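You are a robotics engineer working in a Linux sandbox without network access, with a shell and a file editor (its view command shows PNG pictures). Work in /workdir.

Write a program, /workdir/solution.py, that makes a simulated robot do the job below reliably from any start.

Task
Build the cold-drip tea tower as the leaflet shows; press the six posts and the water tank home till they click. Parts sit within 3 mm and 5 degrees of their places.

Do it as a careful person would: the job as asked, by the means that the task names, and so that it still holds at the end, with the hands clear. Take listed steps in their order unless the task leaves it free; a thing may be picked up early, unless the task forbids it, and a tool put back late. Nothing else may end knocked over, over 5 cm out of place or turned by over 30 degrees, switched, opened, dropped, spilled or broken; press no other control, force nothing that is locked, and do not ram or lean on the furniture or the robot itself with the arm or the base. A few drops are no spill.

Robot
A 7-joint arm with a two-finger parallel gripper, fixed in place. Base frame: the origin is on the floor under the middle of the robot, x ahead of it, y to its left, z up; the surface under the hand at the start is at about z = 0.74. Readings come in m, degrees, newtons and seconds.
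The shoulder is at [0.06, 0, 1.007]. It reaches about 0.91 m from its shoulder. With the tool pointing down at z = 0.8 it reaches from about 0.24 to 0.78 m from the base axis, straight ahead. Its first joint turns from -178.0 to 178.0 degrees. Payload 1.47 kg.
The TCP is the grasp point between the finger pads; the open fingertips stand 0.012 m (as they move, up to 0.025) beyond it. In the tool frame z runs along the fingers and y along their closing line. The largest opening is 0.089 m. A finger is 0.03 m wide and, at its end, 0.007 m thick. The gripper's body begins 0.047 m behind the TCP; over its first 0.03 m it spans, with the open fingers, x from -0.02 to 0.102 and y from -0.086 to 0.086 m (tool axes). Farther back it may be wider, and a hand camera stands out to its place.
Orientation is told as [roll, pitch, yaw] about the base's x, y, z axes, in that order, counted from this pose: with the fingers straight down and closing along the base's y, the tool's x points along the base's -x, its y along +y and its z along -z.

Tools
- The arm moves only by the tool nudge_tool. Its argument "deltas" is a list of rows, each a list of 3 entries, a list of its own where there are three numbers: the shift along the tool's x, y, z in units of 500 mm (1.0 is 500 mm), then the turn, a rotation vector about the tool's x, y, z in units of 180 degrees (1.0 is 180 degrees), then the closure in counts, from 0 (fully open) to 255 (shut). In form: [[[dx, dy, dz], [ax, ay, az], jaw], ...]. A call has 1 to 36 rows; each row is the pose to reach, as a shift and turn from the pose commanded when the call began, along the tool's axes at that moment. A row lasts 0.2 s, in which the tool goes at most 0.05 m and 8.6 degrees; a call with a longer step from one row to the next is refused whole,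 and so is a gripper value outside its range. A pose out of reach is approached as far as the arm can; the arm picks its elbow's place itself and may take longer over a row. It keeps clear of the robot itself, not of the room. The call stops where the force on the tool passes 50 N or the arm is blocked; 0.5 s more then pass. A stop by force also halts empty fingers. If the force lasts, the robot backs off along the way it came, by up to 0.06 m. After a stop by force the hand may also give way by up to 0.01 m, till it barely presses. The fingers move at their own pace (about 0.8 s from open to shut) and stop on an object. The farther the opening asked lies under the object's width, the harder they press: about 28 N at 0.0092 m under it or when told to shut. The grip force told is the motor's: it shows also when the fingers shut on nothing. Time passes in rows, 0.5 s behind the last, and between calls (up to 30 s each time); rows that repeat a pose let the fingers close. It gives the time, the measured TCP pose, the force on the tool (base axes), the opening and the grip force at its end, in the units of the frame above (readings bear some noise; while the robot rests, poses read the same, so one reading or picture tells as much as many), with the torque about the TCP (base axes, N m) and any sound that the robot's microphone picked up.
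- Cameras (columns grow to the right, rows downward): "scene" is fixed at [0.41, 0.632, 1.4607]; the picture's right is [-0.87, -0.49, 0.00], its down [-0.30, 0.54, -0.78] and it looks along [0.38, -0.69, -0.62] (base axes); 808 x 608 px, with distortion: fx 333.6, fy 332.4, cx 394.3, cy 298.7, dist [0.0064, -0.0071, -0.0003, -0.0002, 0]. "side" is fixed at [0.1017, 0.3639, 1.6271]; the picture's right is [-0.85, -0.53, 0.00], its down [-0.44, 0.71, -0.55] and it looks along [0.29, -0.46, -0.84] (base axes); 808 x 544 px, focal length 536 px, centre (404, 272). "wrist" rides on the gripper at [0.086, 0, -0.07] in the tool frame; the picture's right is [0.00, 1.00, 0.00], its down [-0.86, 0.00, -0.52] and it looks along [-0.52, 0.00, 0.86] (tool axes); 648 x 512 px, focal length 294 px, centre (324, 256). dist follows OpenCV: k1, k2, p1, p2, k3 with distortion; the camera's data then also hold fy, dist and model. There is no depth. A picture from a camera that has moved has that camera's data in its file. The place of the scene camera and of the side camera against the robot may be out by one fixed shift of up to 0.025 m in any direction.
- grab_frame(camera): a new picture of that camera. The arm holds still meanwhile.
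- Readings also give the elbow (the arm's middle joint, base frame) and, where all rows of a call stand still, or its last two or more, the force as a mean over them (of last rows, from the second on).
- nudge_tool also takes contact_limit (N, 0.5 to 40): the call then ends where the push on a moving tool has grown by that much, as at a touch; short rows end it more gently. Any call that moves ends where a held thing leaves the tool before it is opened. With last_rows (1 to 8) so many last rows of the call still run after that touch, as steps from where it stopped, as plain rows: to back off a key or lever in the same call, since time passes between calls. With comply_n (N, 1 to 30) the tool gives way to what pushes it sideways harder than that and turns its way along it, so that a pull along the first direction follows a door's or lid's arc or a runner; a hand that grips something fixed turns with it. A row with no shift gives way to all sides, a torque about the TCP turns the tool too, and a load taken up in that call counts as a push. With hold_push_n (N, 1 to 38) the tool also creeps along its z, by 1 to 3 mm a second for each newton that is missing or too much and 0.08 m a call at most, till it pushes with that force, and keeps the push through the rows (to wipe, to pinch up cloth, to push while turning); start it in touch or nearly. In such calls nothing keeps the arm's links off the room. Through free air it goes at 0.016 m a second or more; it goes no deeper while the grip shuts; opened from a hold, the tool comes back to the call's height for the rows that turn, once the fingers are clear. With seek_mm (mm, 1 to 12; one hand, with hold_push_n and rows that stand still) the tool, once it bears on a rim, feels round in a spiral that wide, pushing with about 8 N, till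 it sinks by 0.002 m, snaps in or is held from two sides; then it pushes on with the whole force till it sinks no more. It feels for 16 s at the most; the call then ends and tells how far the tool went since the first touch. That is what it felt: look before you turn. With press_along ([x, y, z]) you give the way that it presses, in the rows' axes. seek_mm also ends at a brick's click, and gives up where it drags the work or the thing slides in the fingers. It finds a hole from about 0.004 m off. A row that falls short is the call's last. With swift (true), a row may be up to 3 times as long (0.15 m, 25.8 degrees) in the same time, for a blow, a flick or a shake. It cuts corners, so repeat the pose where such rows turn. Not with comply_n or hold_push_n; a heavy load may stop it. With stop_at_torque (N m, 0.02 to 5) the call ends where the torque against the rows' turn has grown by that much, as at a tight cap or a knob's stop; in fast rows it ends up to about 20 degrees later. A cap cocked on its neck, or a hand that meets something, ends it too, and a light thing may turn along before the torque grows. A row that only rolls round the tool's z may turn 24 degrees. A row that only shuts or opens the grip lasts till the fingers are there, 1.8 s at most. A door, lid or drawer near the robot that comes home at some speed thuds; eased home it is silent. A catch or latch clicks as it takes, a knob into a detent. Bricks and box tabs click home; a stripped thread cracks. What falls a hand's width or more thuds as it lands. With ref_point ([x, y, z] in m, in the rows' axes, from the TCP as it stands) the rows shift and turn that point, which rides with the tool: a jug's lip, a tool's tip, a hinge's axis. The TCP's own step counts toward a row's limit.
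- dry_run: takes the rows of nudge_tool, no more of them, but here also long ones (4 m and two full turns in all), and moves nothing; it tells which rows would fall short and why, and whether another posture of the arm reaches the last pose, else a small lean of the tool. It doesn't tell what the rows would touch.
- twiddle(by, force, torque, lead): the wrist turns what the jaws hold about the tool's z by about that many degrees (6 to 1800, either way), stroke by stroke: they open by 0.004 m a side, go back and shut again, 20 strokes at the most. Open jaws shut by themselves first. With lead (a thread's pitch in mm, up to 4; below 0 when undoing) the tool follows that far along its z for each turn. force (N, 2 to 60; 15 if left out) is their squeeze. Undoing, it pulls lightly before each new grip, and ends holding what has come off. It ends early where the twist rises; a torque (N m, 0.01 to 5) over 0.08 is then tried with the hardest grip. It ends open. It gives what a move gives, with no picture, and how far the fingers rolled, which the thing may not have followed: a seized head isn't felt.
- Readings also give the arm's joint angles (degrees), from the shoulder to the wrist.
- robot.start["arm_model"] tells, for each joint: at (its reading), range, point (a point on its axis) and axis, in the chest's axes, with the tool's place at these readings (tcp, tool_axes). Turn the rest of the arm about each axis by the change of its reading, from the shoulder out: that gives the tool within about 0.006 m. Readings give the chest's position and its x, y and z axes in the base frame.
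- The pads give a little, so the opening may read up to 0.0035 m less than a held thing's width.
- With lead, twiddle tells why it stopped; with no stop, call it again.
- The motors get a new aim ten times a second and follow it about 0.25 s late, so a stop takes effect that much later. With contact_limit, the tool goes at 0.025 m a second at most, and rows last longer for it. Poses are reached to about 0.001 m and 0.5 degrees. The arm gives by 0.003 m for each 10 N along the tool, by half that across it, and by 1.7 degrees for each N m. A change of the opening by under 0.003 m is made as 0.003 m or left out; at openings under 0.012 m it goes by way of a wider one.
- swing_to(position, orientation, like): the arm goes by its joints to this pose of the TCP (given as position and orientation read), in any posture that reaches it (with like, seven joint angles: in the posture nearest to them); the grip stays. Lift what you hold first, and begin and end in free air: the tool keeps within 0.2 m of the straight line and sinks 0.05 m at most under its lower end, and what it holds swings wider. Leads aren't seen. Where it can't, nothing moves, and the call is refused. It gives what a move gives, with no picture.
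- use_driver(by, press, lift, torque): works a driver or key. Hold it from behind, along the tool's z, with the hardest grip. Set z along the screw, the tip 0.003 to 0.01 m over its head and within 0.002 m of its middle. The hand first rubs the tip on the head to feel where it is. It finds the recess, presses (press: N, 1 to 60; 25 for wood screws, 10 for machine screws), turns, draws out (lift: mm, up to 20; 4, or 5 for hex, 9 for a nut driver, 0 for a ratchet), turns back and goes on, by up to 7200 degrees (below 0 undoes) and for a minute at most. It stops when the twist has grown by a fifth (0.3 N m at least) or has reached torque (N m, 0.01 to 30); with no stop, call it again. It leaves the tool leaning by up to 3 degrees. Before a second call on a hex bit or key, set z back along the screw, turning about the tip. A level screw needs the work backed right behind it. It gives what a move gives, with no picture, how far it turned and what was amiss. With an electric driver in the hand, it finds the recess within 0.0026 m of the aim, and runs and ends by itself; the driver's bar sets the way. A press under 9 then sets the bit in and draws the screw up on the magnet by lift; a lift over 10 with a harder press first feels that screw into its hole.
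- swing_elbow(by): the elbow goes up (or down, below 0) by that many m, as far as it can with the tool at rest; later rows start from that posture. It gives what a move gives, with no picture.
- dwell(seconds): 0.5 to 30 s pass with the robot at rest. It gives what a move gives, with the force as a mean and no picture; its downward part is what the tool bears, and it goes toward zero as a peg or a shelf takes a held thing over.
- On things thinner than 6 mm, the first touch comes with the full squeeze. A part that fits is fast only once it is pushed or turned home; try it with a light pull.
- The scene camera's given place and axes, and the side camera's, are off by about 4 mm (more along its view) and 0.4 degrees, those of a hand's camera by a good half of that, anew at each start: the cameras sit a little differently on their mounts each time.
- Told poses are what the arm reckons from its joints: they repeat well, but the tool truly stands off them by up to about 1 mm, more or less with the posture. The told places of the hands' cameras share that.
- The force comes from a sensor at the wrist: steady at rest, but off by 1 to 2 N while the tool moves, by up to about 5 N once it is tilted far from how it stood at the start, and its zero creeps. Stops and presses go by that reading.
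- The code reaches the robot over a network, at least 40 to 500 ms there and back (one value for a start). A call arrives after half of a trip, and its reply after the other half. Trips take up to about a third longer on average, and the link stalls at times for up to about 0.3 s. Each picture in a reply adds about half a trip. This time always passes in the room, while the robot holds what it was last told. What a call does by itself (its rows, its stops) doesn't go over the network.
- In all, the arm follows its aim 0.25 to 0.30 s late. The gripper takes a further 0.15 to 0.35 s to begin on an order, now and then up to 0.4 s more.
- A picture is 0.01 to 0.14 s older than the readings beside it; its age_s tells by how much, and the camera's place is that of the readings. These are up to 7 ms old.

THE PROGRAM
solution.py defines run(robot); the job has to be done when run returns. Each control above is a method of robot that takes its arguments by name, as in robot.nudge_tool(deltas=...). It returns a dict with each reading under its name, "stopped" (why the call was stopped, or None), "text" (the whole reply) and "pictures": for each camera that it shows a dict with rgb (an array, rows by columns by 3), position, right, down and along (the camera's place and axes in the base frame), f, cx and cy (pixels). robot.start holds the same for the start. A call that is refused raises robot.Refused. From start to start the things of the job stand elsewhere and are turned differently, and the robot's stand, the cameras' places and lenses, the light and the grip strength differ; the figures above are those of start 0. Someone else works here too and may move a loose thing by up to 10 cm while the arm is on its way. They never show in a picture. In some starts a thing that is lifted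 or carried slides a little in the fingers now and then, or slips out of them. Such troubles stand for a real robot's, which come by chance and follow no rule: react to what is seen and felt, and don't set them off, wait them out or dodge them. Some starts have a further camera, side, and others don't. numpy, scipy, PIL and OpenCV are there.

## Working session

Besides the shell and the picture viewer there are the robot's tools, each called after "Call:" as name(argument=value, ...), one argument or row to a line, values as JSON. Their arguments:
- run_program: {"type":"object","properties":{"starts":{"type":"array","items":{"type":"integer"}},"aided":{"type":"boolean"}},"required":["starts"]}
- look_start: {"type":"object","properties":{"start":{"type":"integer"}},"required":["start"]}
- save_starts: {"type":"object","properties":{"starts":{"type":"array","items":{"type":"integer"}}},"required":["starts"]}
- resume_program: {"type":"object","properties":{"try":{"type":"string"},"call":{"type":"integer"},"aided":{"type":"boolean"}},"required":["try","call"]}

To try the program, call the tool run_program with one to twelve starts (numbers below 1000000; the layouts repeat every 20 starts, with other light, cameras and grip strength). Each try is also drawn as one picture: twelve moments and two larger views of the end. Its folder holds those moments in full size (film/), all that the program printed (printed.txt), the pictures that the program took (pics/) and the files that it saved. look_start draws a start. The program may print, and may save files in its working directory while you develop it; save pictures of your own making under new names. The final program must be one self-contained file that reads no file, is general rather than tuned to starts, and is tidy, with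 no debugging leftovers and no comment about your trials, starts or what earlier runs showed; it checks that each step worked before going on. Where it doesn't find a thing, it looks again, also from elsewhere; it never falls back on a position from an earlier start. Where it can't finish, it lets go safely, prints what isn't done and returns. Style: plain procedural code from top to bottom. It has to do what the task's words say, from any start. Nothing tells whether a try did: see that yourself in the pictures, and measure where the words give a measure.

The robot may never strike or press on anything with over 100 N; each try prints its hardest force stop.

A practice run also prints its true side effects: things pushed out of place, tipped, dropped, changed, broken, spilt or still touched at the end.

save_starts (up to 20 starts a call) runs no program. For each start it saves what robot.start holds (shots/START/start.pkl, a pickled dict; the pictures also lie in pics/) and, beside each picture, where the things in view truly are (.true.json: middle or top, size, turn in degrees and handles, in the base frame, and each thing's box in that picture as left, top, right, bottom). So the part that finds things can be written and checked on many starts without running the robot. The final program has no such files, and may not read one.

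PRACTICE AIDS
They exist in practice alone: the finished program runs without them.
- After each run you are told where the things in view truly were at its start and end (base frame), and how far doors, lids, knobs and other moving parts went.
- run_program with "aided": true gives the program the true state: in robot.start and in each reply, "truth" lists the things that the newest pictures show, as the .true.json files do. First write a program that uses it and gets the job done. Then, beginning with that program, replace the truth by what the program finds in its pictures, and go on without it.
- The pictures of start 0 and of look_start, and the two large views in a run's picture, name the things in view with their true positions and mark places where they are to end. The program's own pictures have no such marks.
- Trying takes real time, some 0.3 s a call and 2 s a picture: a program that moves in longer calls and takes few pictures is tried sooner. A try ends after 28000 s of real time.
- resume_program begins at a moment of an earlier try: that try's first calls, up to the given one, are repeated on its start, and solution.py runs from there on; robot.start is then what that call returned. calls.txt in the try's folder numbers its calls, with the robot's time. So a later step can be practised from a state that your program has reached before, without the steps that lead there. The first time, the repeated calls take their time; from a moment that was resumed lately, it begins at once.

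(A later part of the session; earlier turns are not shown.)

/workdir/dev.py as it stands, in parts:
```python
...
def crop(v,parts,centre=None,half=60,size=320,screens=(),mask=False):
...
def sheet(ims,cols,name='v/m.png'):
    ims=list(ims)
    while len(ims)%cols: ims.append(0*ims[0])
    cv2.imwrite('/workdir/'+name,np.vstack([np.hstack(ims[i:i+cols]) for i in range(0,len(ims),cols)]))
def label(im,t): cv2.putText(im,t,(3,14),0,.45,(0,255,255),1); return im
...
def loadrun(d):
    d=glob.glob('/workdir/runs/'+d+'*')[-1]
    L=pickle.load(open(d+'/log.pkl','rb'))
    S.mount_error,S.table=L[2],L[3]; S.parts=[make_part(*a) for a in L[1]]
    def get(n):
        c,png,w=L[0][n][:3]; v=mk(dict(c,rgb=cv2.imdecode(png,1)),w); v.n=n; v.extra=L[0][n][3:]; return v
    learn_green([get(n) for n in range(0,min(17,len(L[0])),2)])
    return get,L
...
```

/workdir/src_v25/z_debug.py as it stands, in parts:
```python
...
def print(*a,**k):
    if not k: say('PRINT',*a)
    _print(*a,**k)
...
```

View /workdir/v/m.png

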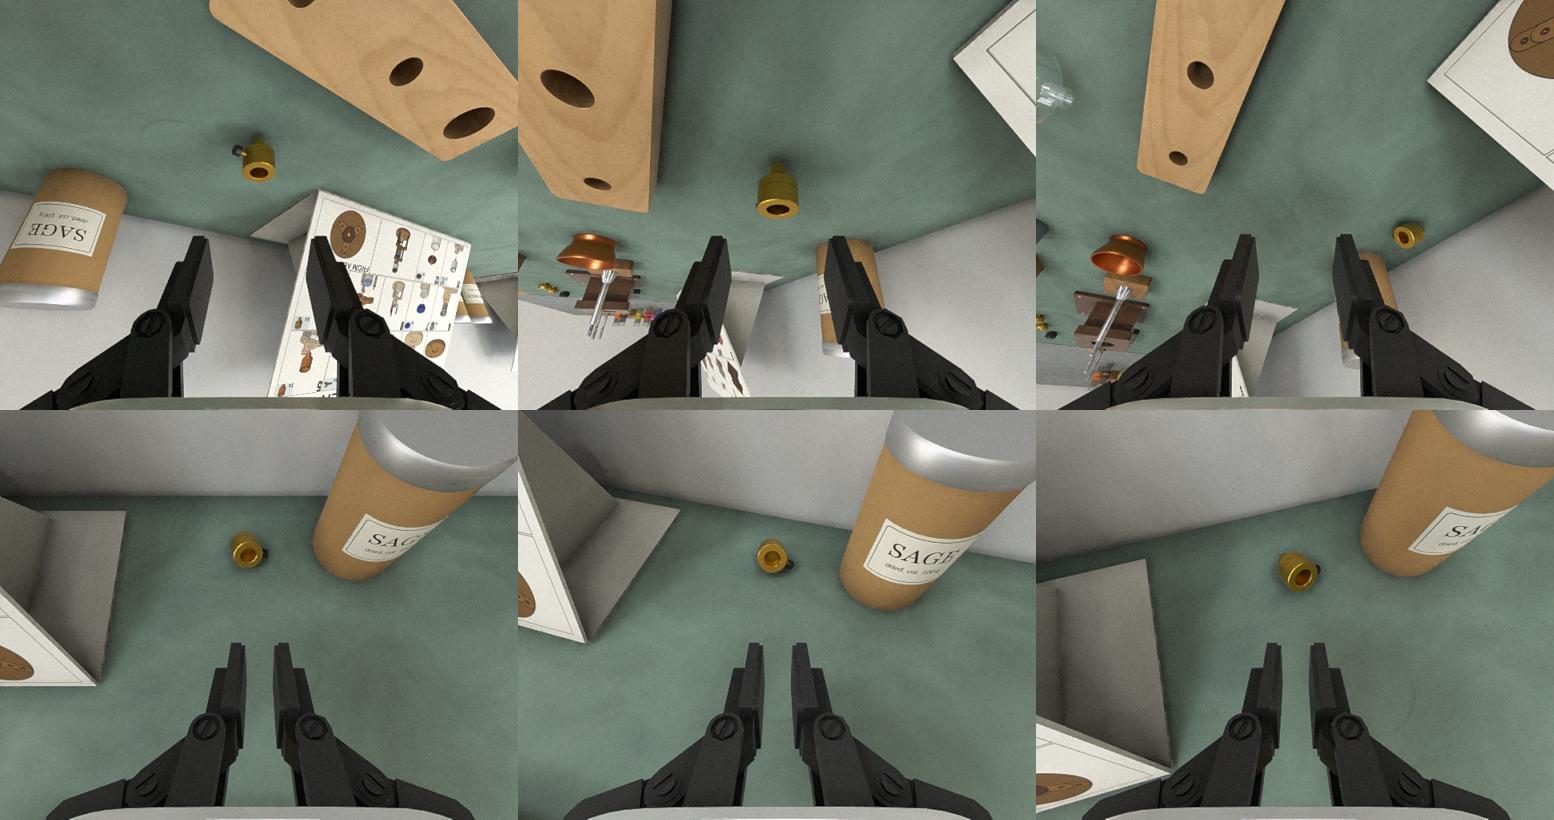

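Call:
run_program(
  starts=[169,171,172,174,175,176],
  aided=true,
)

```text
start 169: the program ran to its end; ended at 1727 s after 937 calls; force stops 0; side effects: none; picture: runs/030_start169/film.png
truly, at the start (base frame, m): tower foot middle [0.554, -0.142, 0.751], turned -24.0 degrees; small carafe middle [0.335, -0.008, 0.779], turned -44.0 degrees; large oak shelf middle [0.591, 0.224, 0.747], turned 14.0 degrees; amber brewing glass middle [0.43, -0.582, 0.775], turned 59.0 degrees; steel infuser middle [0.665, -0.601, 0.763], turned -179.0 degrees; drip dish middle [0.411, -0.447, 0.748], turned -34.0 degrees; small oak shelf middle [0.332, -0.269, 0.747], turned -75.0 degrees; drip nozzle middle [0.491, -0.433, 0.761], turned 167.0 degrees; tank lid middle [0.393, -0.093, 0.753], turned 176.0 degrees; thick post middle [0.363, 0.214, 0.808], turned -70.0 degrees; thick post middle [0.381, 0.165, 0.808], turned -70.0 degrees; thick post middle [0.399, 0.116, 0.808], turned -70.0 degrees; thin post middle [0.31, 0.195, 0.8], turned -70.0 degrees; thin post middle [0.328, 0.146, 0.8], turned -70.0 degrees; thin post middle [0.346, 0.097, 0.8], turned -70.0 degrees; water tank middle [0.391, -0.445, 0.786], turned -133.0 degrees
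truly, at the end (base frame, m): tower foot middle [0.554, -0.142, 0.751], turned -24.0 degrees; small carafe middle [0.554, -0.142, 0.794], turned -113.0 degrees; large oak shelf middle [0.561, -0.127, 0.868], turned -25.0 degrees; amber brewing glass middle [0.554, -0.143, 0.888], turned 125.0 degrees; steel infuser middle [0.554, -0.143, 0.911], turned -85.0 degrees; drip dish middle [0.554, -0.143, 0.936], turned -29.0 degrees; small oak shelf middle [0.559, -0.132, 0.965], turned -24.0 degrees; drip nozzle middle [0.551, -0.138, 0.972], turned -147.0 degrees; tank lid middle [0.554, -0.143, 1.058], turned 138.0 degrees; thick post middle [0.582, -0.08, 0.812], turned -109.0 degrees; thick post middle [0.486, -0.149, 0.812], turned -169.0 degrees; thick post middle [0.594, -0.197, 0.812], turned -154.0 degrees; thin post middle [0.573, -0.101, 0.917], turned -95.0 degrees; thin post middle [0.581, -0.18, 0.917], turned -155.0 degrees; thin post middle [0.508, -0.147, 0.917], turned 160.0 degrees; water tank middle [0.554, -0.143, 1.016], turned 86.0 degrees
The tower is built.
real time 2135

start 171: the program ran to its end; ended at 2884 s after 1542 calls; force stops 0; side effects: none; picture: runs/030_start171/film.png
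truly, at the start (base frame, m): tower foot middle [0.522, 0.003, 0.751], turned -173.0 degrees; small carafe middle [0.248, -0.132, 0.779], turned 39.0 degrees; large oak shelf middle [0.535, 0.283, 0.747], turned 124.0 degrees; amber brewing glass middle [0.296, -0.004, 0.775], turned 53.0 degrees; steel infuser middle [0.408, -0.408, 0.763], turned 82.0 degrees; drip dish middle [0.262, -0.444, 0.748], turned -100.0 degrees; small oak shelf middle [0.406, -0.262, 0.747], turned 87.0 degrees; drip nozzle middle [0.349, -0.161, 0.761], turned -120.0 degrees; tank lid middle [0.364, 0.094, 0.753], turned 42.0 degrees; thick post middle [0.302, 0.296, 0.808], turned -72.0 degrees; thick post middle [0.318, 0.247, 0.808], turned -72.0 degrees; thick post middle [0.333, 0.197, 0.808], turned -72.0 degrees; thin post middle [0.249, 0.279, 0.8], turned -72.0 degrees; thin post middle [0.264, 0.23, 0.8], turned -72.0 degrees; thin post middle [0.28, 0.18, 0.8], turned -72.0 degrees; water tank middle [0.614, -0.341, 0.769], turned -172.0 degrees
truly, at the end (base frame, m): tower foot middle [0.522, 0.004, 0.751], turned -173.0 degrees; small carafe middle [0.523, 0.003, 0.794], turned 120.0 degrees; large oak shelf middle [0.536, 0.015, 0.868], turned -53.0 degrees; amber brewing glass middle [0.522, 0.004, 0.888], turned 15.0 degrees; steel infuser middle [0.523, 0.004, 0.911], turned 119.0 degrees; drip dish middle [0.523, 0.005, 0.936], turned -45.0 degrees; small oak shelf middle [0.523, -0.007, 0.965], turned -173.0 degrees; drip nozzle middle [0.516, 0.001, 0.972], turned -54.0 degrees; tank lid middle [0.521, 0.005, 1.058], turned -12.0 degrees; thick post middle [0.577, 0.044, 0.812], turned -96.0 degrees; thick post middle [0.46, 0.03, 0.812], turned -68.0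 degrees; thick post middle [0.53, -0.064, 0.812], turned -173.0 degrees; thin post middle [0.528, -0.041, 0.917], turned 65.0 degrees; thin post middle [0.48, 0.022, 0.917], turned 38.0 degrees; thin post middle [0.559, 0.032, 0.917], turned 53.0 degrees; water tank middle [0.521, 0.005, 1.016], turned 95.0 degrees
Trying again: the hand met something on its way to the thick post.
Trying again: the hand met something on its way to the thick post.
Trying again: there is no way to take the thick post.
Trying again: there is no way to take the thick post.
Trying again: there is no way to take the thick post.
Trying again: there is no way to take the thick post.
Trying again: the thin post slipped out of the fingers.
Trying again: the thin post is not in sight.
The tower is built.
real time 3382

start 172: the program ran to its end; ended at 1626 s after 985 calls; force stops 0; side effects: none; picture: runs/030_start172/film.png
truly, at the start (base frame, m): tower foot middle [0.523, -0.069, 0.751], turned -164.0 degrees; small carafe middle [0.348, -0.091, 0.779], turned 162.0 degrees; large oak shelf middle [0.524, 0.204, 0.747], turned 60.0 degrees; amber brewing glass middle [0.713, -0.53, 0.775], turned -176.0 degrees; steel infuser middle [0.715, -0.402, 0.763], turned 156.0 degrees; drip dish middle [0.312, -0.441, 0.748], turned -126.0 degrees; small oak shelf middle [0.469, -0.301, 0.747], turned 86.0 degrees; drip nozzle middle [0.481, -0.583, 0.761], turned -139.0 degrees; tank lid middle [0.345, -0.224, 0.753], turned 12.0 degrees; thick post middle [0.346, 0.22, 0.808], turned -80.0 degrees; thick post middle [0.355, 0.169, 0.808], turned -80.0 degrees; thick post middle [0.364, 0.118, 0.808], turned -80.0 degrees; thin post middle [0.291, 0.21,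 0.8], turned -80.0 degrees; thin post middle [0.3, 0.159, 0.8], turned -80.0 degrees; thin post middle [0.309, 0.108, 0.8], turned -80.0 degrees; water tank middle [0.345, -0.311, 0.769], turned 94.0 degrees
truly, at the end (base frame, m): tower foot middle [0.523, -0.069, 0.751], turned -164.0 degrees; small carafe middle [0.523, -0.069, 0.794], turned -152.0 degrees; large oak shelf middle [0.507, -0.065, 0.868], turned 76.0 degrees; amber brewing glass middle [0.524, -0.07, 0.888], turned 152.0 degrees; steel infuser middle [0.523, -0.07, 0.911], turned 124.0 degrees; drip dish middle [0.524, -0.07, 0.936], turned -95.0 degrees; small oak shelf middle [0.512, -0.067, 0.965], turned 75.0 degrees; drip nozzle middle [0.52, -0.073, 0.972], turned -45.0 degrees; tank lid middle [0.523, -0.069, 1.058], turned 22.0 degrees; thick post middle [0.457, -0.053, 0.812], turned 160.0 degrees; thick post middle [0.541, -0.135, 0.812], turned -170.0 degrees; thick post middle [0.57, -0.021, 0.812], turned -139.0 degrees; thin post middle [0.556, -0.036, 0.917], turned -124.0 degrees; thin post middle [0.479, -0.058, 0.917], turned 56.0 degrees; thin post middle [0.536, -0.114, 0.917], turned 125.0 degrees; water tank middle [0.524, -0.069, 1.016], turned -131.0 degrees
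Trying again: the amber glass slipped out of the fingers.
Trying again: the infuser is no longer where it was.
Trying again: the thin post slipped out of the fingers.
The tower is built.
real time 2113

start 174: the program ran to its end; ended at 1511 s after 891 calls; force stops 0; side effects: none; picture: runs/030_start174/film.png
truly, at the start (base frame, m): tower foot middle [0.484, 0.273, 0.751], turned -36.0 degrees; small carafe middle [0.308, 0.196, 0.779], turned 124.0 degrees; large oak shelf middle [0.386, 0.573, 0.747], turned -64.0 degrees; amber brewing glass middle [0.65, 0.106, 0.775], turned -21.0 degrees; steel infuser middle [0.73, 0.035, 0.763], turned -45.0 degrees; drip dish middle [0.566, -0.05, 0.748], turned -46.0 degrees; small oak shelf middle [0.74, -0.124, 0.747], turned -169.0 degrees; drip nozzle middle [0.658, 0.342, 0.761], turned 44.0 degrees; tank lid middle [0.469, 0.058, 0.753], turned 28.0 degrees; thick post middle [0.175, 0.414, 0.808], turned -25.0 degrees; thick post middle [0.222, 0.392, 0.808], turned -25.0 degrees; thick post middle [0.27, 0.37, 0.808], turned -25.0 degrees; thin post middle [0.152, 0.363, 0.8], turned -25.0 degrees; thin post middle [0.199, 0.341, 0.8], turned -25.0 degrees; thin post middle [0.246, 0.319, 0.8], turned -25.0 degrees; water tank middle [0.566, -0.048, 0.783], turned 150.0 degrees
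truly, at the end (base frame, m): tower foot middle [0.484, 0.273, 0.751], turned -36.0 degrees; small carafe middle [0.485, 0.273, 0.794], turned 102.0 degrees; large oak shelf middle [0.496, 0.287, 0.868], turned -36.0 degrees; amber brewing glass middle [0.486, 0.273, 0.888], turned 17.0 degrees; steel infuser middle [0.486, 0.273, 0.911], turned -21.0 degrees; drip dish middle [0.485, 0.274, 0.936], turned -15.0 degrees; small oak shelf middle [0.491, 0.262, 0.965], turned -156.0 degrees; drip nozzle middle [0.483, 0.268, 0.972], turned -35.0 degrees; tank lid middle [0.486, 0.273, 1.058], turned 37.0 degrees; thick post middle [0.417, 0.281, 0.812], turned -30.0 degrees; thick post middle [0.512, 0.211, 0.812], turned -120.0 degrees; thick post middle [0.525, 0.328, 0.812], turned -72.0 degrees; thin post middle [0.504, 0.231, 0.917], turned -167.0 degrees; thin post middle [0.439, 0.278, 0.917], turned 163.0 degrees; thin post middle [0.513, 0.31, 0.917], turned 43.0 degrees; water tank middle [0.487, 0.273, 1.016], turned 155.0 degrees
The tower is built.
real time 2043

start 175: the program ran to its end; ended at 1808 s after 1063 calls; force stops 0; side effects: none; picture: runs/030_start175/film.png
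truly, at the start (base frame, m): tower foot middle [0.226, 0.36, 0.751], turned 147.0 degrees; small carafe middle [-0.093, 0.618, 0.779], turned 107.0 degrees; large oak shelf middle [0.279, 0.62, 0.747], turned 146.0 degrees; amber brewing glass middle [0.601, 0.085, 0.775], turned -141.0 degrees; steel infuser middle [0.689, 0.401, 0.763], turned -87.0 degrees; drip dish middle [0.541, -0.008, 0.748], turned -40.0 degrees; small oak shelf middle [0.486, 0.223, 0.747], turned 34.0 degrees; drip nozzle middle [0.463, 0.087, 0.761], turned -44.0 degrees; tank lid middle [0.323, 0.212, 0.753], turned -165.0 degrees; thick post middle [0.047, 0.599, 0.808], turned -44.0 degrees; thick post middle [0.084, 0.563, 0.808], turned -44.0 degrees; thick post middle [0.121, 0.526, 0.808], turned -44.0 degrees; thin post middle [0.008, 0.559, 0.8], turned -44.0 degrees; thin post middle [0.045, 0.523, 0.8], turned -44.0 degrees; thin post middle [0.082, 0.486, 0.8], turned -44.0 degrees; water tank middle [0.407, 0.313, 0.769], turned 144.0 degrees
truly, at the end (base frame, m): tower foot middle [0.226, 0.36, 0.751], turned 147.0 degrees; small carafe middle [0.226, 0.361, 0.794], turned 120.0 degrees; large oak shelf middle [0.216, 0.346, 0.868], turned 147.0 degrees; amber brewing glass middle [0.226, 0.36, 0.888], turned -98.0 degrees; steel infuser middle [0.225, 0.361, 0.911], turned 15.0 degrees; drip dish middle [0.225, 0.361, 0.936], turned 21.0 degrees; small oak shelf middle [0.219, 0.37, 0.965], turned 27.0 degrees; drip nozzle middle [0.227, 0.355, 0.972], turned 27.0 degrees; tank lid middle [0.224, 0.36, 1.058], turned -142.0 degrees; thick post middle [0.294, 0.356, 0.812], turned -63.0 degrees; thick post middle [0.189, 0.303, 0.812], turned -121.0 degrees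; thick post middle [0.195, 0.421, 0.812], turned -78.0 degrees; thin post middle [0.205, 0.401, 0.917], turned -63.0 degrees; thin post middle [0.2, 0.322, 0.917], turned 72.0 degrees; thin post middle [0.271, 0.357, 0.917], turned -97.0 degrees; water tank middle [0.224, 0.36, 1.016], turned -77.0 degrees
Trying again: the carafe is not to be found.
Trying again: the fingers did not close on the dish.
Trying again: the thin post slipped out of the fingers.
Trying again: the lid slipped out of the fingers.
The tower is built.
real time 2331

start 176: the program ran to its end; ended at 1466 s after 918 calls; force stops 0; side effects: none; picture: runs/030_start176/film.png
truly, at the start (base frame, m): tower foot middle [0.526, -0.093, 0.751], turned -83.0 degrees; small carafe middle [0.294, -0.25, 0.779], turned 175.0 degrees; large oak shelf middle [0.535, 0.154, 0.747], turned -168.0 degrees; amber brewing glass middle [0.45, -0.446, 0.775], turned 175.0 degrees; steel infuser middle [0.748, -0.41, 0.763], turned -66.0 degrees; drip dish middle [0.32, -0.324, 0.748], turned 88.0 degrees; small oak shelf middle [0.443, -0.343, 0.747], turned 169.0 degrees; drip nozzle middle [0.467, -0.244, 0.761], turned -59.0 degrees; tank lid middle [0.359, -0.536, 0.753], turned -40.0 degrees; thick post middle [0.401, 0.279, 0.808], turned -101.0 degrees; thick post middle [0.391, 0.228, 0.808], turned -101.0 degrees; thick post middle [0.381, 0.177, 0.808], turned -101.0 degrees; thin post middle [0.346, 0.29, 0.8], turned -101.0 degrees; thin post middle [0.336, 0.239, 0.8], turned -101.0 degrees; thin post middle [0.326, 0.188, 0.8], turned -101.0 degrees; water tank middle [0.322, -0.378, 0.769], turned -170.0 degrees
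truly, at the end (base frame, m): tower foot middle [0.526, -0.093, 0.751], turned -83.0 degrees; small carafe middle [0.526, -0.094, 0.794], turned -149.0 degrees; large oak shelf middle [0.519, -0.11, 0.868], turned 157.0 degrees; amber brewing glass middle [0.526, -0.093, 0.888], turned -147.0 degrees; steel infuser middle [0.526, -0.094, 0.911], turned 16.0 degrees; drip dish middle [0.526, -0.093, 0.936], turned 110.0 degrees; small oak shelf middle [0.522, -0.105, 0.965], turned 157.0 degrees; drip nozzle middle [0.521, -0.095, 0.972], turned -84.0 degrees; tank lid middle [0.526, -0.094, 1.058], turned 11.0 degrees; thick post middle [0.593, -0.085, 0.812], turned -124.0 degrees; thick post middle [0.485, -0.039, 0.812], turned 133.0 degrees; thick post middle [0.499, -0.156, 0.812], turned 161.0 degrees; thin post middle [0.498, -0.057, 0.917], turned -49.0 degrees; thin post middle [0.508, -0.136, 0.917], turned 101.0 degrees; thin post middle [0.572, -0.088, 0.917], turned -161.0 degrees; water tank middle [0.527, -0.094, 1.016], turned 137.0 degrees
The tower is built.
real time 2042
```

```bash
cd /workdir; export OMP_NUM_THREADS=1 OPENBLAS_NUM_THREADS=1; python u27.py 029 030; sed -n '/== thick post/,/== large shelf/p' runs/030_start171/log.txt | grep -v "carried\|swung\|  push\| tower v\| grip v\|seat\|approach \[1\|approach \[ \|#.*F \[.*snap" | cut -c1-250 | head -90
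```

```text
               carafe      thick post  large shelf amber glass infuser     dish        thin post   small shelf nozzle      tank        lid        
029_start161    1.0  0.0    0.3 -0.3    0.2  0.5    1.0  0.0    0.0  0.0    1.0  0.0    0.7  0.0    0.9  0.2    0.4  0.9    1.0  0.0    0.0  1.0   | max 1.0
029_start162    1.0  0.0    0.0 -0.3    0.8 -0.2    1.0 -1.0    0.0 -1.0    0.0 -1.0    0.3 -0.7    1.3 -0.7    1.3 -1.0    2.0 -1.0    1.0 -1.0   | max 2.2
029_start163   -1.0  0.0   -0.3  0.3   -0.1  0.4    0.0  1.0    0.0  1.0    0.0  0.0   -0.3  0.0   -1.0  0.3   -1.0  1.7   -1.0  1.0    0.0  1.0   | max 2.0
029_start167   -1.0  0.0    0.0 -0.3    0.1 -0.1    0.0  0.0    0.0  1.0   -1.0  1.0   -0.3  0.3   -0.4 -0.3   -0.3 -1.2   -1.0 -1.0   -1.0 -1.0   | max 1.4
029_start168    0.0  0.0   -0.3 -0.3    0.4 -0.2    1.0  0.0    1.0 -1.0    1.0 -1.0    0.7  0.0    0.7 -0.8   -0.3 -0.8    0.0 -1.0    0.0  0.0   | max 1.4
030_start169    0.0  0.0    0.0  0.0   -0.4 -0.9    0.0 -1.0    0.0 -1.0    0.0 -1.0    0.0 -0.7    0.2 -0.8    0.3 -1.1    0.0 -1.0    0.0 -1.0   | max 1.1
030_start171    1.0 -1.0    0.3 -0.7   -0.0  0.4    0.0  0.0    1.0  0.0    1.0  1.0    0.3  0.3   -0.4  0.7   -1.1  0.6   -1.0  1.0   -1.0  1.0   | max 1.4
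030_start172    0.0  0.0   -0.3 -0.7    1.0 -0.2    1.0 -1.0    0.0 -1.0    1.0 -1.0    0.7 -0.3    0.4 -1.1    1.3  0.3    1.0  0.0    0.0  0.0   | max 1.4
030_start174    1.0  0.0    0.7  0.3    1.7 -0.2    2.0  0.0    2.0  0.0    1.0  1.0    1.3  0.0    2.2 -0.2    2.5 -0.0    3.0  0.0    2.0  0.0   | max 3.0
030_start175    0.0  1.0    0.0  0.0   -0.4  0.7    0.0  0.0   -1.0  1.0   -1.0  1.0   -0.7  0.0   -1.6 -0.5   -1.7  0.4   -2.0  0.0   -2.0  0.0   | max 2.0
030_start176    0.0 -1.0   -0.3 -0.3   -0.1 -0.9    0.0  0.0    0.0 -1.0    0.0  0.0    0.0 -0.7    0.6 -1.1    1.0 -1.4    1.0 -1.0    0.0 -1.0   | max 1.7
rms             0.9         0.5         0.9         1.0         1.2         1.2         0.7         1.3         1.5         1.7         1.3       
>3                0           0           0           0           0           0           0           0           0           0           0        11
 840 == thick post (call 222)
 847 plan thick post cost 2.0 tilt 15 open 43 [ 57.   2.  -0. 135. -14.  54. -39.] 
 861 inspect thick post 0.49->0.50 moved 0.3 tilt 0 [302. 297. 806.] [59, 60] ERR [-0.   0.9  0.1] tilt 0/0
 868 plan thick post cost 2.0 tilt 15 open 43 [ 57.   2.  -0. 135. -14.  54. -39.] 
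 880   approach [20  6  0] False off [-0.   0.3  0.3] 0.2 F [0.4, 0.4, 0.8]
 886  took: v61 fit 0.65/0.72 shift [-0.2  0.  -0.1] w 20.7
 916    #261 nudge_tool stop: stopped in row 4: the force on the tool changed by as much as was asked; the commanded pose now lies on the ro | heard None F [1.3, -0.1, 1.6] w 0.0207 at [576.  48. 852.] 
 921    #263 nudge_tool stop: None | heard snap F [-5.9, -1.4, 20.1] w 0.0207 at [578.  48. 850.] [ 18.  21.  -8. 110. -14.  55. -63.]
 928 == thick post (call 268)
 935 plan thick post cost 1.6 tilt 15 open 43 [ 42.   1.   0. 136.   4.  58.  10.] 
 951 inspect thick post 0.49->0.49 moved 0.1 tilt 0 [317. 247. 806.] [65, 66] ERR [-0.7  0.5  0.1] tilt 0/0
 958 plan thick post cost 1.6 tilt 15 open 43 [ 42.   1.   0. 136.   4.  58.  10.] 
 970    #279 nudge_tool stop: stopped in row 6: the force on the tool changed by as much as was asked; the commanded pose now lies on the ro | heard None F [0.9, 0.8, 1.1] w 0.0435 at [326. 253. 876.] 
 970   approach [20  6  0] True off [ 6.7  4.5 28.3] 0.1 F [0.9, 0.8, 1.1]
 971 PRINT Trying again: the hand met something on its way to the thick post.
1081  find_tower [ 0.1 -0.1  0.1  0.   0.  -0. ]
1127 inspect thick post 0.37->0.43 moved 6.6 tilt 7 [323. 249. 807.] [94, 95] ERR [ 6.  -0.3  1.1] tilt 7/2
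1166 inspect thick post 0.30->0.41 moved 14.3 tilt 18 [317. 218. 805.] [96, 97] ERR [-4.7  2.4 -0.5] tilt 18/23
1171 stock table 739.3 [-3.3 -0.3  0.7  0.1 -0.1 -0.1] foot 0.60 large 0.66 small 0.67 lid 0.68 thick 0.50 thin  0.55 thin  0.55 thin  0.52 infus 0.63 nozzl 0.73 tank 0.50 dish 0.77 amber 0.53 caraf 0.43 thick 0.43
1171 == thick post (call 381)
1188 inspect thick post 0.43->0.44 moved 0.5 tilt 8 [324. 248. 807.] [98, 99] ERR [ 6.3 -0.7  1.1] tilt 8/2
1196 plan thick post cost 2.3 tilt 15 open 43 [ 41.  -8.   0. 147.  10.  44.  63.] 
1206    #392 nudge_tool stop: stopped in row 6: the force on the tool changed by as much as was asked; the commanded pose now lies on the ro | heard None F [0.3, -0.4, 1.2] w 0.0435 at [324. 247. 879.] 
1206   approach [20  6  0] True off [ 3.  -1.6 30.5] 0.0 F [0.3, -0.4, 1.2]
1209 PRINT Trying again: the hand met something on its way to the thick post.
1299  find_tower [-0.  -0.1  0.  -0.   0.  -0. ]
1340 inspect thick post 0.47->0.54 moved 0.3 tilt 7 [319. 253. 806.] [127, 128] ERR [-0.   1.3 -0. ] tilt 7/7
1385 inspect thick post 0.28->0.40 moved 46.1 tilt 22 [319. 217. 796.] [129, 130] ERR [-4.2 -0.7 -9.1] tilt 22/26
1401 inspect thick post 0.25->0.53 moved 50.1 tilt 26 [322. 219. 805.] [131, 132] ERR [-1.   1.3  0.3] tilt 26/26
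1405 stock table 739.3 [-3.3 -0.3  0.7  0.1 -0.1 -0.1] foot 0.60 large 0.61 small 0.67 lid 0.69 thick 0.50 thin  0.55 thin  0.56 thin  0.52 infus 0.61 nozzl 0.69 tank 0.51 dish 0.79 amber 0.53 caraf 0.43 thick 0.54 thick 0.53
1405 == thick post (call 497)
1421 inspect thick post 0.53->0.48 moved 0.6 tilt 25 [323. 219. 806.] [133, 134] ERR [-0.7  1.3  0.8] tilt 25/26
1436 plan thick post cost 121.3 tilt 45 open 43 [ 27.  12.   0. 133.  16.  60.  53.] ('REST', array([334.6, 445. , 749.7]), np.float64(89.99999999999999))
1436 PRINT Trying again: there is no way to take the thick post.
1546  find_tower [ 0.1 -0.  -0.1 -0.  -0.   0. ]
1592 inspect thick post 0.46->0.50 moved 0.3 tilt 7 [319. 253. 807.] [161, 162] ERR [0.1 1.2 0.2] tilt 7/7
1643 inspect thick post 0.31->0.44 moved 61.2 tilt 14 [304. 232. 804.] [163, 164] ERR [-18.4  13.   -0.1] tilt 14/26
1648 stock table 739.3 [-3.3 -0.3  0.7  0.1 -0.1 -0.1] foot 0.60 large 0.64 small 0.67 lid 0.67 thick 0.50 thin  0.55 thin  0.51 thin  0.52 infus 0.63 nozzl 0.72 tank 0.49 dish 0.79 amber 0.52 caraf 0.43 thick 0.50 thick 0.44
1648 == thick post (call 604)
1663 inspect thick post 0.44->0.41 moved 12.9 tilt 19 [314. 223. 804.] [165, 166] ERR [-9.3  4.8 -0.4] tilt 19/26
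1674 plan thick post cost 123.1 tilt 45 open 43 [ 23.  12.   0. 136.  28.  60.  51.] ('REST', array([334.6, 445. , 749.7]), np.float64(89.99999999999999))
1674 PRINT Trying again: there is no way to take the thick post.
1674 == thick post (call 611)
1693 inspect thick post 0.41->0.49 moved 6.2 tilt 23 [319. 220. 805.] [167, 168] ERR [-4.2  1.9  0.3] tilt 23/26
1706 plan thick post cost 122.1 tilt 30 open 43 [ 33.  -2.   0. 150.  12.  40.  82.] ('REST', array([334.6, 445. , 749.7]), np.float64(89.99999999999999))
1706 PRINT Trying again: there is no way to take the thick post.
1706 == thick post (call 617)
1724 inspect thick post 0.49->0.52 moved 3.7 tilt 26 [323. 219. 805.] [169, 170] ERR [-0.8  1.   0.3] tilt 26/26
1737 plan thick post cost 120.9 tilt 45 open 43 [ 26.   6.   0. 140.  21.  53.  56.] ('REST', array([334.6, 445. , 749.7]), np.float64(89.99999999999999))
1737 PRINT Trying again: there is no way to take the thick post.
1840  find_tower [-0.1  0.1  0.1  0.   0.  -0. ]
1881 inspect thick post 0.46->0.48 moved 0.4 tilt 7 [319. 253. 807.] [197, 198] ERR [0.2 1.2 0. ] tilt 7/7
1917 inspect thick post 0.28->0.41 moved 47.3 tilt 21 [319. 217. 794.] [199, 200] ERR [ -4.2  -1.1 -10.6] tilt 21/26
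1921 stock table 739.3 [-3.3 -0.3  0.7  0.1 -0.1 -0.1] foot 0.60 large 0.65 small 0.67 lid 0.68 thick 0.50 thin  0.55 thin  0.53 thin  0.53 infus 0.63 nozzl 0.73 tank 0.49 dish 0.77 amber 0.53 caraf 0.43 thick 0.48 thick 0.41
1922 == thick post (call 724)
1931 plan thick post cost 13.8 tilt 45 open 43 [ 62.  35.  -2. 107. -21.  86. -20.] 
1950 inspect thick post 0.48->0.43 moved 0.4 tilt 7 [319. 253. 806.] [201, 202] ERR [-0.2  1.2 -0.1] tilt 7/7
1961 plan thick post cost 17.7 tilt 45 open 43 [ 62.  35.  -2. 107. -21.  86. -20.] 
1977   approach [20  6  0] False off [ 0.2  0.2 -0.8] 0.1 F [1.4, 0.6, -0.1]
1985  took: v203 fit 0.65/0.70 shift [ 0.1 -1.2  0.1] w 20.7
2019    #767 nudge_tool stop: stopped in row 3: the force on the tool changed by as much as was asked; the commanded pose now lies on the ro | heard None F [1.2, 0.9, 0.5] w 0.0207 at [457.  53. 804.] 
2033    #776 nudge_tool stop: stopped in row 3: the force on the tool changed by as much as was asked; the commanded pose now lies on the ro | heard None F [1.5, 0.8, -0.1] w 0.0207 at [457.  55. 804.] 
2052    #788 nudge_tool stop: stopped in row 4: the force on the tool changed by as much as was asked; the commanded pose now lies on the ro | heard None F [0.9, 0.3, -0.3] w 0.0207 at [457.  51. 795.] 
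2057    #790 nudge_tool stop: None | heard snap F [-5.1, -0.9, 18.0] w 0.0207 at [458.  51. 793.] [ 29.  19.  -2. 130. -49.  62. -33.]
2064 == thick post (call 795)
2081 inspect thick post 0.41->0.42 moved 11.8 tilt 20 [313. 221. 803.] [207, 208] ERR [-6.5  4.1 -1.4] tilt 20/27
2082 == thick post (call 801)
2089 plan thick post cost 1.8 tilt 15 open 43 [ 49.   4.  -0. 133. -10.  65.  41.] 
2107 inspect thick post 0.42->0.50 moved 7.5 tilt 27 [319. 218. 805.] [209, 210] ERR [-0.4  0.7  0.2] tilt 27/27
2115 plan thick post cost 1.7 tilt 15 open 43 [ 53.   3.  -0. 135. -17.  64.  50.] 
2128   approach [20  6  0] False off [-0.1 -0.5  0.4] 0.2 F [0.9, 0.4, 0.6]
2135  took: v211 fit 0.77/0.69 shift [-0.1 -0.2 -0.1] w 20.7
2167    #843 nudge_tool stop: stopped in row 4: the force on the tool changed by as much as was asked; the commanded pose now lies on the ro | heard None F [0.8, -0.7, 1.9] w 0.0207 at [531. -66. 854.] 
2172    #845 nudge_tool stop: None | heard snap F [-7.2, 0.6, 21.0] w 0.0207 at [531. -67. 852.] [-15.  14.   1. 119.  18.  54.  57.]
2179 == large shelf (call 850)
```

```bash
cd /workdir; head -24 runs/030_start175/log.txt | cut -c1-260; sed -n '/== large shelf/,$p' runs/030_start174/log.txt | grep "==\|to axis\|seat\|push\|approach \[.* -7" | cut -c1-200
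```

```text
 227 inspect thick post 0.51->0.54 moved 1.2 tilt 0 [121. 526. 804.] [27, 28] ERR [-0.2  0.3 -1.2] tilt 0/0
 272 inspect thick post 0.49->0.57 moved 1.1 tilt 0 [ 84. 563. 804.] [29, 30] ERR [-0.4 -0.5 -1.6] tilt 0/0
 314 inspect thick post 0.48->0.63 moved 1.0 tilt 0 [ 46. 599. 804.] [31, 32] ERR [-0.5 -0.1 -1.5] tilt 0/0
 414 inspect thin post 0.48->0.59 moved 1.2 tilt 0 [  7. 559. 798.] [33, 34] ERR [-0.7 -0.2 -1.6] tilt 0/0
 473 inspect thin post 0.47->0.52 moved 1.3 tilt 0 [ 44. 522. 798.] [35, 36] ERR [-0.7 -0.7 -1.6] tilt 0/0
 541 inspect tank 0.51->0.57 moved 0.5 tilt 90 [407. 313. 768.] [37, 38] ERR [-1.7 -1.  -1.4] tilt 90/90
 639 inspect carafe 0.28->0.29 moved 0.9 tilt 0 [-94. 618. 771.] [39, 40] ERR [-0.6  0.4 -1.7] tilt 0/0
 656 inspect carafe 0.24->0.23 moved 4.4 tilt 6 [229. 357. 795.] [41, 42] ERR [ 322.5 -261.    22.3] tilt 6/0
 670 inspect carafe 0.21->0.21 moved 19.3 tilt 89 [358. 667. 765.] [43, 44] ERR [448.5  43.1 -13.6] tilt 89/0
 679 stock table 738.6 [-1.5 -0.3  2.2  0.   0.2 -0. ] foot 0.76 large 0.66 small 0.71 lid 0.69 thick 0.54 thick 0.57 thick 0.63 thin  0.58 thin  0.59 thin  0.52 infus 0.63 nozzl 0.75 tank 0.57 dish 0.84 amber 0.58
 679 == carafe (call 151)
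 679 PRINT Trying again: the carafe is not to be found.
 775  find_tower [-0.2  0.1 -0.1 -0.   0.   0. ]
 817 inspect carafe 0.30->0.32 moved 2.4 tilt 0 [-94. 618. 770.] [71, 72] ERR [-0.9  0.1 -2.5] tilt 0/0
 822 stock table 738.6 [-1.5 -0.3  2.2  0.   0.2 -0. ] foot 0.76 large 0.65 small 0.72 lid 0.69 thick 0.59 thick 0.53 thick 0.55 thin  0.56 thin  0.46 thin  0.51 infus 0.68 nozzl 0.76 tank 0.52 dish 0.80 amber 0.58 caraf 0.32
 822 == carafe (call 244)
 835 inspect carafe 0.32->0.32 moved 0.9 tilt 0 [-93. 619. 770.] [73, 74] ERR [-0.5  0.6 -1.8] tilt 0/0
 837 plan carafe cost 2.5 tilt 15 open 75 [99. 49.  1. 74. 15. 63. 61.] 
 847   approach [20  6  0] False off [-0.1 -0.3  0.2] 0.2 F [-1.2, -0.1, -0.7]
 855  took: v75 fit 0.64/0.54 shift [-0.6 -0.5 -0. ] w 51.4
 867   carried, off [ 7.  0. -7. -0. -0.  0.  0.]
 869   carried, off [ 5.  0. -5. -0.  1.  0. -1.]
 873  grip v76 fits [5.4 5.4 4.  3.7 3.6] change [0.2 0.2 0.7] [ 0.1 -0.1 -0. ] ERR [-2.1 -1.  -1.8] tilt 0/0
 873  tower v76 True fits 0.75 0.75 change [0.2 0.3] 0.00 ERR [-0.8  0.1 -1.4] tilt 0/0
1010 == large shelf (call 324)
1065  to axis fit 0.68 [0.  0.1 0. ]
1086   approach [ 4.6 -2.  -7. ] True off [-0.2  0.4 -0.2] 0.3 F [-1.3, 1.4, 0.8]
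1091  seat True True fits 0.75 0.75 [-0.2 -0.4  0.  -0.   0.1  0. ] ERR [1.3 0.  0.6] tilt 0/0
1091 == amber glass (call 374)
1144  to axis fit 0.69 [-0.1  0.7  0. ]
1161   approach [ 9.1 -2.  -7. ] True off [ 0.3 -0.4 -0.3] 0.3 F [-0.9, 0.8, 0.5]
1167  seat True True fits 0.64 0.64 [-1.1  0.1 -0.1 -0.  -0.   0. ] ERR [1.3 0.3 0.8] tilt 0/0
1167 == infuser (call 419)
1216  to axis fit 0.83 [-0.8  0.   0. ]
1228   approach [15.7 -2.  -7. ] True off [ 0.6  0.3 -0.5] 0.3 F [-0.2, 0.3, 0.1]
1233  seat True True fits 0.75 0.75 [ 0.4 -0.1 -0.5 -0.  -0.3 -0. ] ERR [1.2 0.3 0.5] tilt 0/0
1233 == dish (call 463)
1291 == dish (call 499)
1341  to axis fit 0.75 [-0.8  0.1  0. ]
1357   approach [ 1.6 -2.  -7. ] True off [0.5 0.5 0.1] 0.5 F [-0.2, 0.5, 0.5]
1363  seat True True fits 0.79 0.80 [-0.1 -0.3  0.  -0.1  0.3 -0. ] ERR [1.6 0.5 0.6] tilt 0/0
1363 == thin post (call 546)
1449   approach [ 3.3 -2.  -7. ] True off [0.7 1.  0.8] 0.5 F [-0.6, 2.1, 0.8]
1454   push 13.0 {} moved [ 0.3  0.  -0.4] F [-3.2, 1.8, 12.8] 
1459   push 20 {} moved [-0.3  0.6 -0.9] F [-6.1, -0.2, 20.2] 
1463   push 2 {} moved [-0.9 -0.9  0.2] F [-0.6, 2.7, 2.7] 
1469  seat True True fits 0.55 0.56 [-0.2  0.3  0.5  0.1 -0.4 -0. ] ERR [1.9 0.1 2. ] tilt 0/0
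1469 == thin post (call 597)
1563   approach [ 3.3 -2.  -7. ] True off [0.2 0.  0.7] 0.3 F [-0.5, 1.4, 0.7]
1567   push 13.0 {} moved [ 1.2  0.4 -0.5] F [-2.4, -0.5, 12.4] 
1572   push 20 {} moved [-0.7  0.  -0.8] F [-7.0, -4.3, 20.5] 
1577   push 2 {} moved [-0.2 -0.5 -0.3] F [0.1, 2.9, 2.3] 
1582  seat True True fits 0.70 0.69 [ 0.9 -0.  -1.2 -0.   0.3  0. ] ERR [ 2.6 -0.2  0.2] tilt 0/0
1582 == thin post (call 644)
1669   approach [ 3.3 -2.  -7. ] True off [-0.2 -0.3  0.7] 0.3 F [-0.3, 0.8, 0.7]
1673   push 13.0 {} moved [ 0.5  0.4 -0.4] F [-4.1, -0.7, 13.2] 
1677   push 20 {} moved [-0.3  0.  -1. ] F [-6.7, -0.6, 19.7] 
1682   push 2 {} moved [-0.3  0.   0. ] F [-1.9, 1.9, 3.0] 
1687  seat True True fits 0.55 0.54 [ 0.5  0.4 -0.8 -0.  -0.1 -0. ] ERR [0.9 0.7 0.6] tilt 0/0
1687 == small shelf (call 692)
1740  to axis fit 0.63 [-0.1  0.1  0. ]
1761   approach [ 4.6 -2.  -7. ] True off [-0.2  0.  -0.4] 0.2 F [-1.3, 0.5, 1.0]
1766  seat True True fits 0.78 0.78 [ 0.1  0.2 -0.5  0.1  0.1  0.2] ERR [0.5 0.3 0.2] tilt 0/0
1767 == nozzle (call 741)
1838  to axis fit 0.68 [-0.8 -0.2  0. ]
1853   approach [ 8.6 -2.  -7. ] True off [ 0.4 -0.3 -0.2] 0.3 F [-0.5, 0.4, 0.7]
1859  seat True True fits 0.75 0.74 [ 0.4  0.4 -0.2  0.2  0.1  2.1] ERR [ 1.4 -0.1  0.8] tilt 0/0
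1859 == tank (call 788)
1947   approach [ 4.1 -2.  -7. ] True off [0.4 0.1 1.4] 0.5 F [-0.8, 0.6, 0.4]
1953   push 19.5 {} moved [-0.4  0.4 -1.6] F [-4.5, -2.8, 17.6] 
1959   push 2 {} moved [ 0.2 -0.3  0.3] F [-0.1, 0.9, 0.3] 
1967  seat True True fits 0.49 0.33 [ 0.   0.1 -0.2  0.2 -0.4 -0. ] ERR [0.4 0.  0.6] tilt 0/0
1967 == lid (call 842)
2019  to axis fit 0.81 [-0.8  0.   0. ]
2036   approach [ 1.5 -2.  -7. ] True off [-0.2  0.5  0.6] 0.3 F [-0.1, 0.5, 1.2]
2042  seat True True fits 0.71 0.72 [ 0.  -0.1  1.1  0.2 -0.2 -0. ] ERR [1.4 0.5 1.4] tilt 0/0
```

```bash
cd /workdir; export OMP_NUM_THREADS=1 OPENBLAS_NUM_THREADS=1; cat > u59.py <<'E'
from dev import *
get,L=loadrun('030_start171')
last=None
for n in range(55,100):
    tr=L[0][n][5] or []
    s=' | '.join('%s t%s'%(np.round(1000*np.array(t['centre'])),t.get('tilt')) for t in tr if t['name']=='thick post')
    if s!=last: print(n,s)
    last=s
c=np.array([320,230,800.])
sheet([label(crop(get(n),[],c,half=110,size=380),str(n)) for n in (59,60,61,65,66,67,94,95,98,99,133,134)],4)
E
python u59.py; sed -n '/== thick post/,/PRINT/p' runs/030_start171/log.txt | head -40 | cut -c1-200
```

```text
55 [302. 296. 808.] t0 | [318. 247. 808.] t0 | [324. 213. 808.] t19
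62 [576.  44. 852.] t0 | [318. 247. 808.] t0 | [324. 213. 808.] t19
63 [576.  44. 828.] t0 | [318. 247. 808.] t0 | [324. 213. 808.] t19
64 [577.  44. 812.] t0 | [318. 247. 808.] t0 | [324. 213. 808.] t19
68 [577.  44. 812.] t0 | [317. 249. 808.] t2 | [321. 216. 808.] t23
 840 == thick post (call 222)
 847 plan thick post cost 2.0 tilt 15 open 43 [ 57.   2.  -0. 135. -14.  54. -39.] 
 861 inspect thick post 0.49->0.50 moved 0.3 tilt 0 [302. 297. 806.] [59, 60] ERR [-0.   0.9  0.1] tilt 0/0
 868 plan thick post cost 2.0 tilt 15 open 43 [ 57.   2.  -0. 135. -14.  54. -39.] 
 880   approach [20  6  0] False off [-0.   0.3  0.3] 0.2 F [0.4, 0.4, 0.8]
 886  took: v61 fit 0.65/0.72 shift [-0.2  0.  -0.1] w 20.7
 892   carried, off [ 7. -0. -8.  1.  2. -1. -2.]
 894  grip v62 fits [5.8 5.8 6.9 4.  4.8] change [0.  0.1 0.2] [ 0.1  0.  -0. ] ERR [-0.1  0.7  0. ] tilt 0/0
 894  tower v62 True fits 0.61 0.66 change [-0.  -0.2] -0.11 ERR [-0.2  1.1 -0.7] tilt 0/0
 896   approach [17.2] False off [ 0.4  0.  16.8] 0.5 F [0.4, 0.7, 0.8]
 903  grip v63 fits [5.8 5.8 6.8 6.5 5.1] change [-0.   0.1  0.1] [ 0.  0. -0.] ERR [-0.1  0.5 -0.2] tilt 0/0
 903  tower v63 True fits 0.60 0.65 change [0.1 0.2] 0.03 ERR [-0.1  1.3 -0.7] tilt 0/0
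 912   approach [11.2  8.2  4.1] False off [ 0.2 -0.1  3.8] 0.0 F [1.6, -0.5, 0.6]
 916    #261 nudge_tool stop: stopped in row 4: the force on the tool changed by as much as was asked; the commanded pose now lies on the ro | heard None F [1.3, -0.1, 1.6] w 0.0207 at [576.  48. 852.
 916   approach [ 3.1 -2.  -7. ] True off [-0.   0.2  1.3] 0.2 F [1.3, -0.1, 1.6]
 918   push 13.0 {} moved [ 1.2  0.7 -0.3] F [-0.8, -0.4, 11.6] 
 921    #263 nudge_tool stop: None | heard snap F [-5.9, -1.4, 20.1] w 0.0207 at [578.  48. 850.] [ 18.  21.  -8. 110. -14.  55. -63.]
 921   push 20 {} moved [ 0.  -0.8 -1.2] F [-5.9, -1.4, 20.1] 
 923   push 2 {} moved [-0.7 -0.3  0. ] F [2.4, -0.9, 3.1] 
 927  tower v64 True fits 0.60 0.65 change [-0.   0.3] 0.18 ERR [-0.1  1.6 -0.7] tilt 0/0
 928  seat True True fits 0.51 0.50 [ 0.7  0.3 -1.   0.   0.4  0. ] ERR [-0.5  0.2 -0.8] tilt 0/0
 928 == thick post (call 268)
 935 plan thick post cost 1.6 tilt 15 open 43 [ 42.   1.   0. 136.   4.  58.  10.] 
 951 inspect thick post 0.49->0.49 moved 0.1 tilt 0 [317. 247. 806.] [65, 66] ERR [-0.7  0.5  0.1] tilt 0/0
 958 plan thick post cost 1.6 tilt 15 open 43 [ 42.   1.   0. 136.   4.  58.  10.] 
 970    #279 nudge_tool stop: stopped in row 6: the force on the tool changed by as much as was asked; the commanded pose now lies on the ro | heard None F [0.9, 0.8, 1.1] w 0.0435 at [326. 253. 876.]
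 970   approach [20  6  0] True off [ 6.7  4.5 28.3] 0.1 F [0.9, 0.8, 1.1]
 971 PRINT Trying again: the hand met something on its way to the thick post.
1171 == thick post (call 381)
1188 inspect thick post 0.43->0.44 moved 0.5 tilt 8 [324. 248. 807.] [98, 99] ERR [ 6.3 -0.7  1.1] tilt 8/2
1196 plan thick post cost 2.3 tilt 15 open 43 [ 41.  -8.   0. 147.  10.  44.  63.] 
1206    #392 nudge_tool stop: stopped in row 6: the force on the tool changed by as much as was asked; the commanded pose now lies on the ro | heard None F [0.3, -0.4, 1.2] w 0.0435 at [324. 247. 879.
1206   approach [20  6  0] True off [ 3.  -1.6 30.5] 0.0 F [0.3, -0.4, 1.2]
1209 PRINT Trying again: the hand met something on its way to the thick post.
1405 == thick post (call 497)
1421 inspect thick post 0.53->0.48 moved 0.6 tilt 25 [323. 219. 806.] [133, 134] ERR [-0.7  1.3  0.8] tilt 25/26
1436 plan thick post cost 121.3 tilt 45 open 43 [ 27.  12.   0. 133.  16.  60.  53.] ('REST', array([334.6, 445. , 749.7]), np.float64(89.99999999999999))
1436 PRINT Trying again: there is no way to take the thick post.
1648 == thick post (call 604)
1663 inspect thick post 0.44->0.41 moved 12.9 tilt 19 [314. 223. 804.] [165, 166] ERR [-9.3  4.8 -0.4] tilt 19/26
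```

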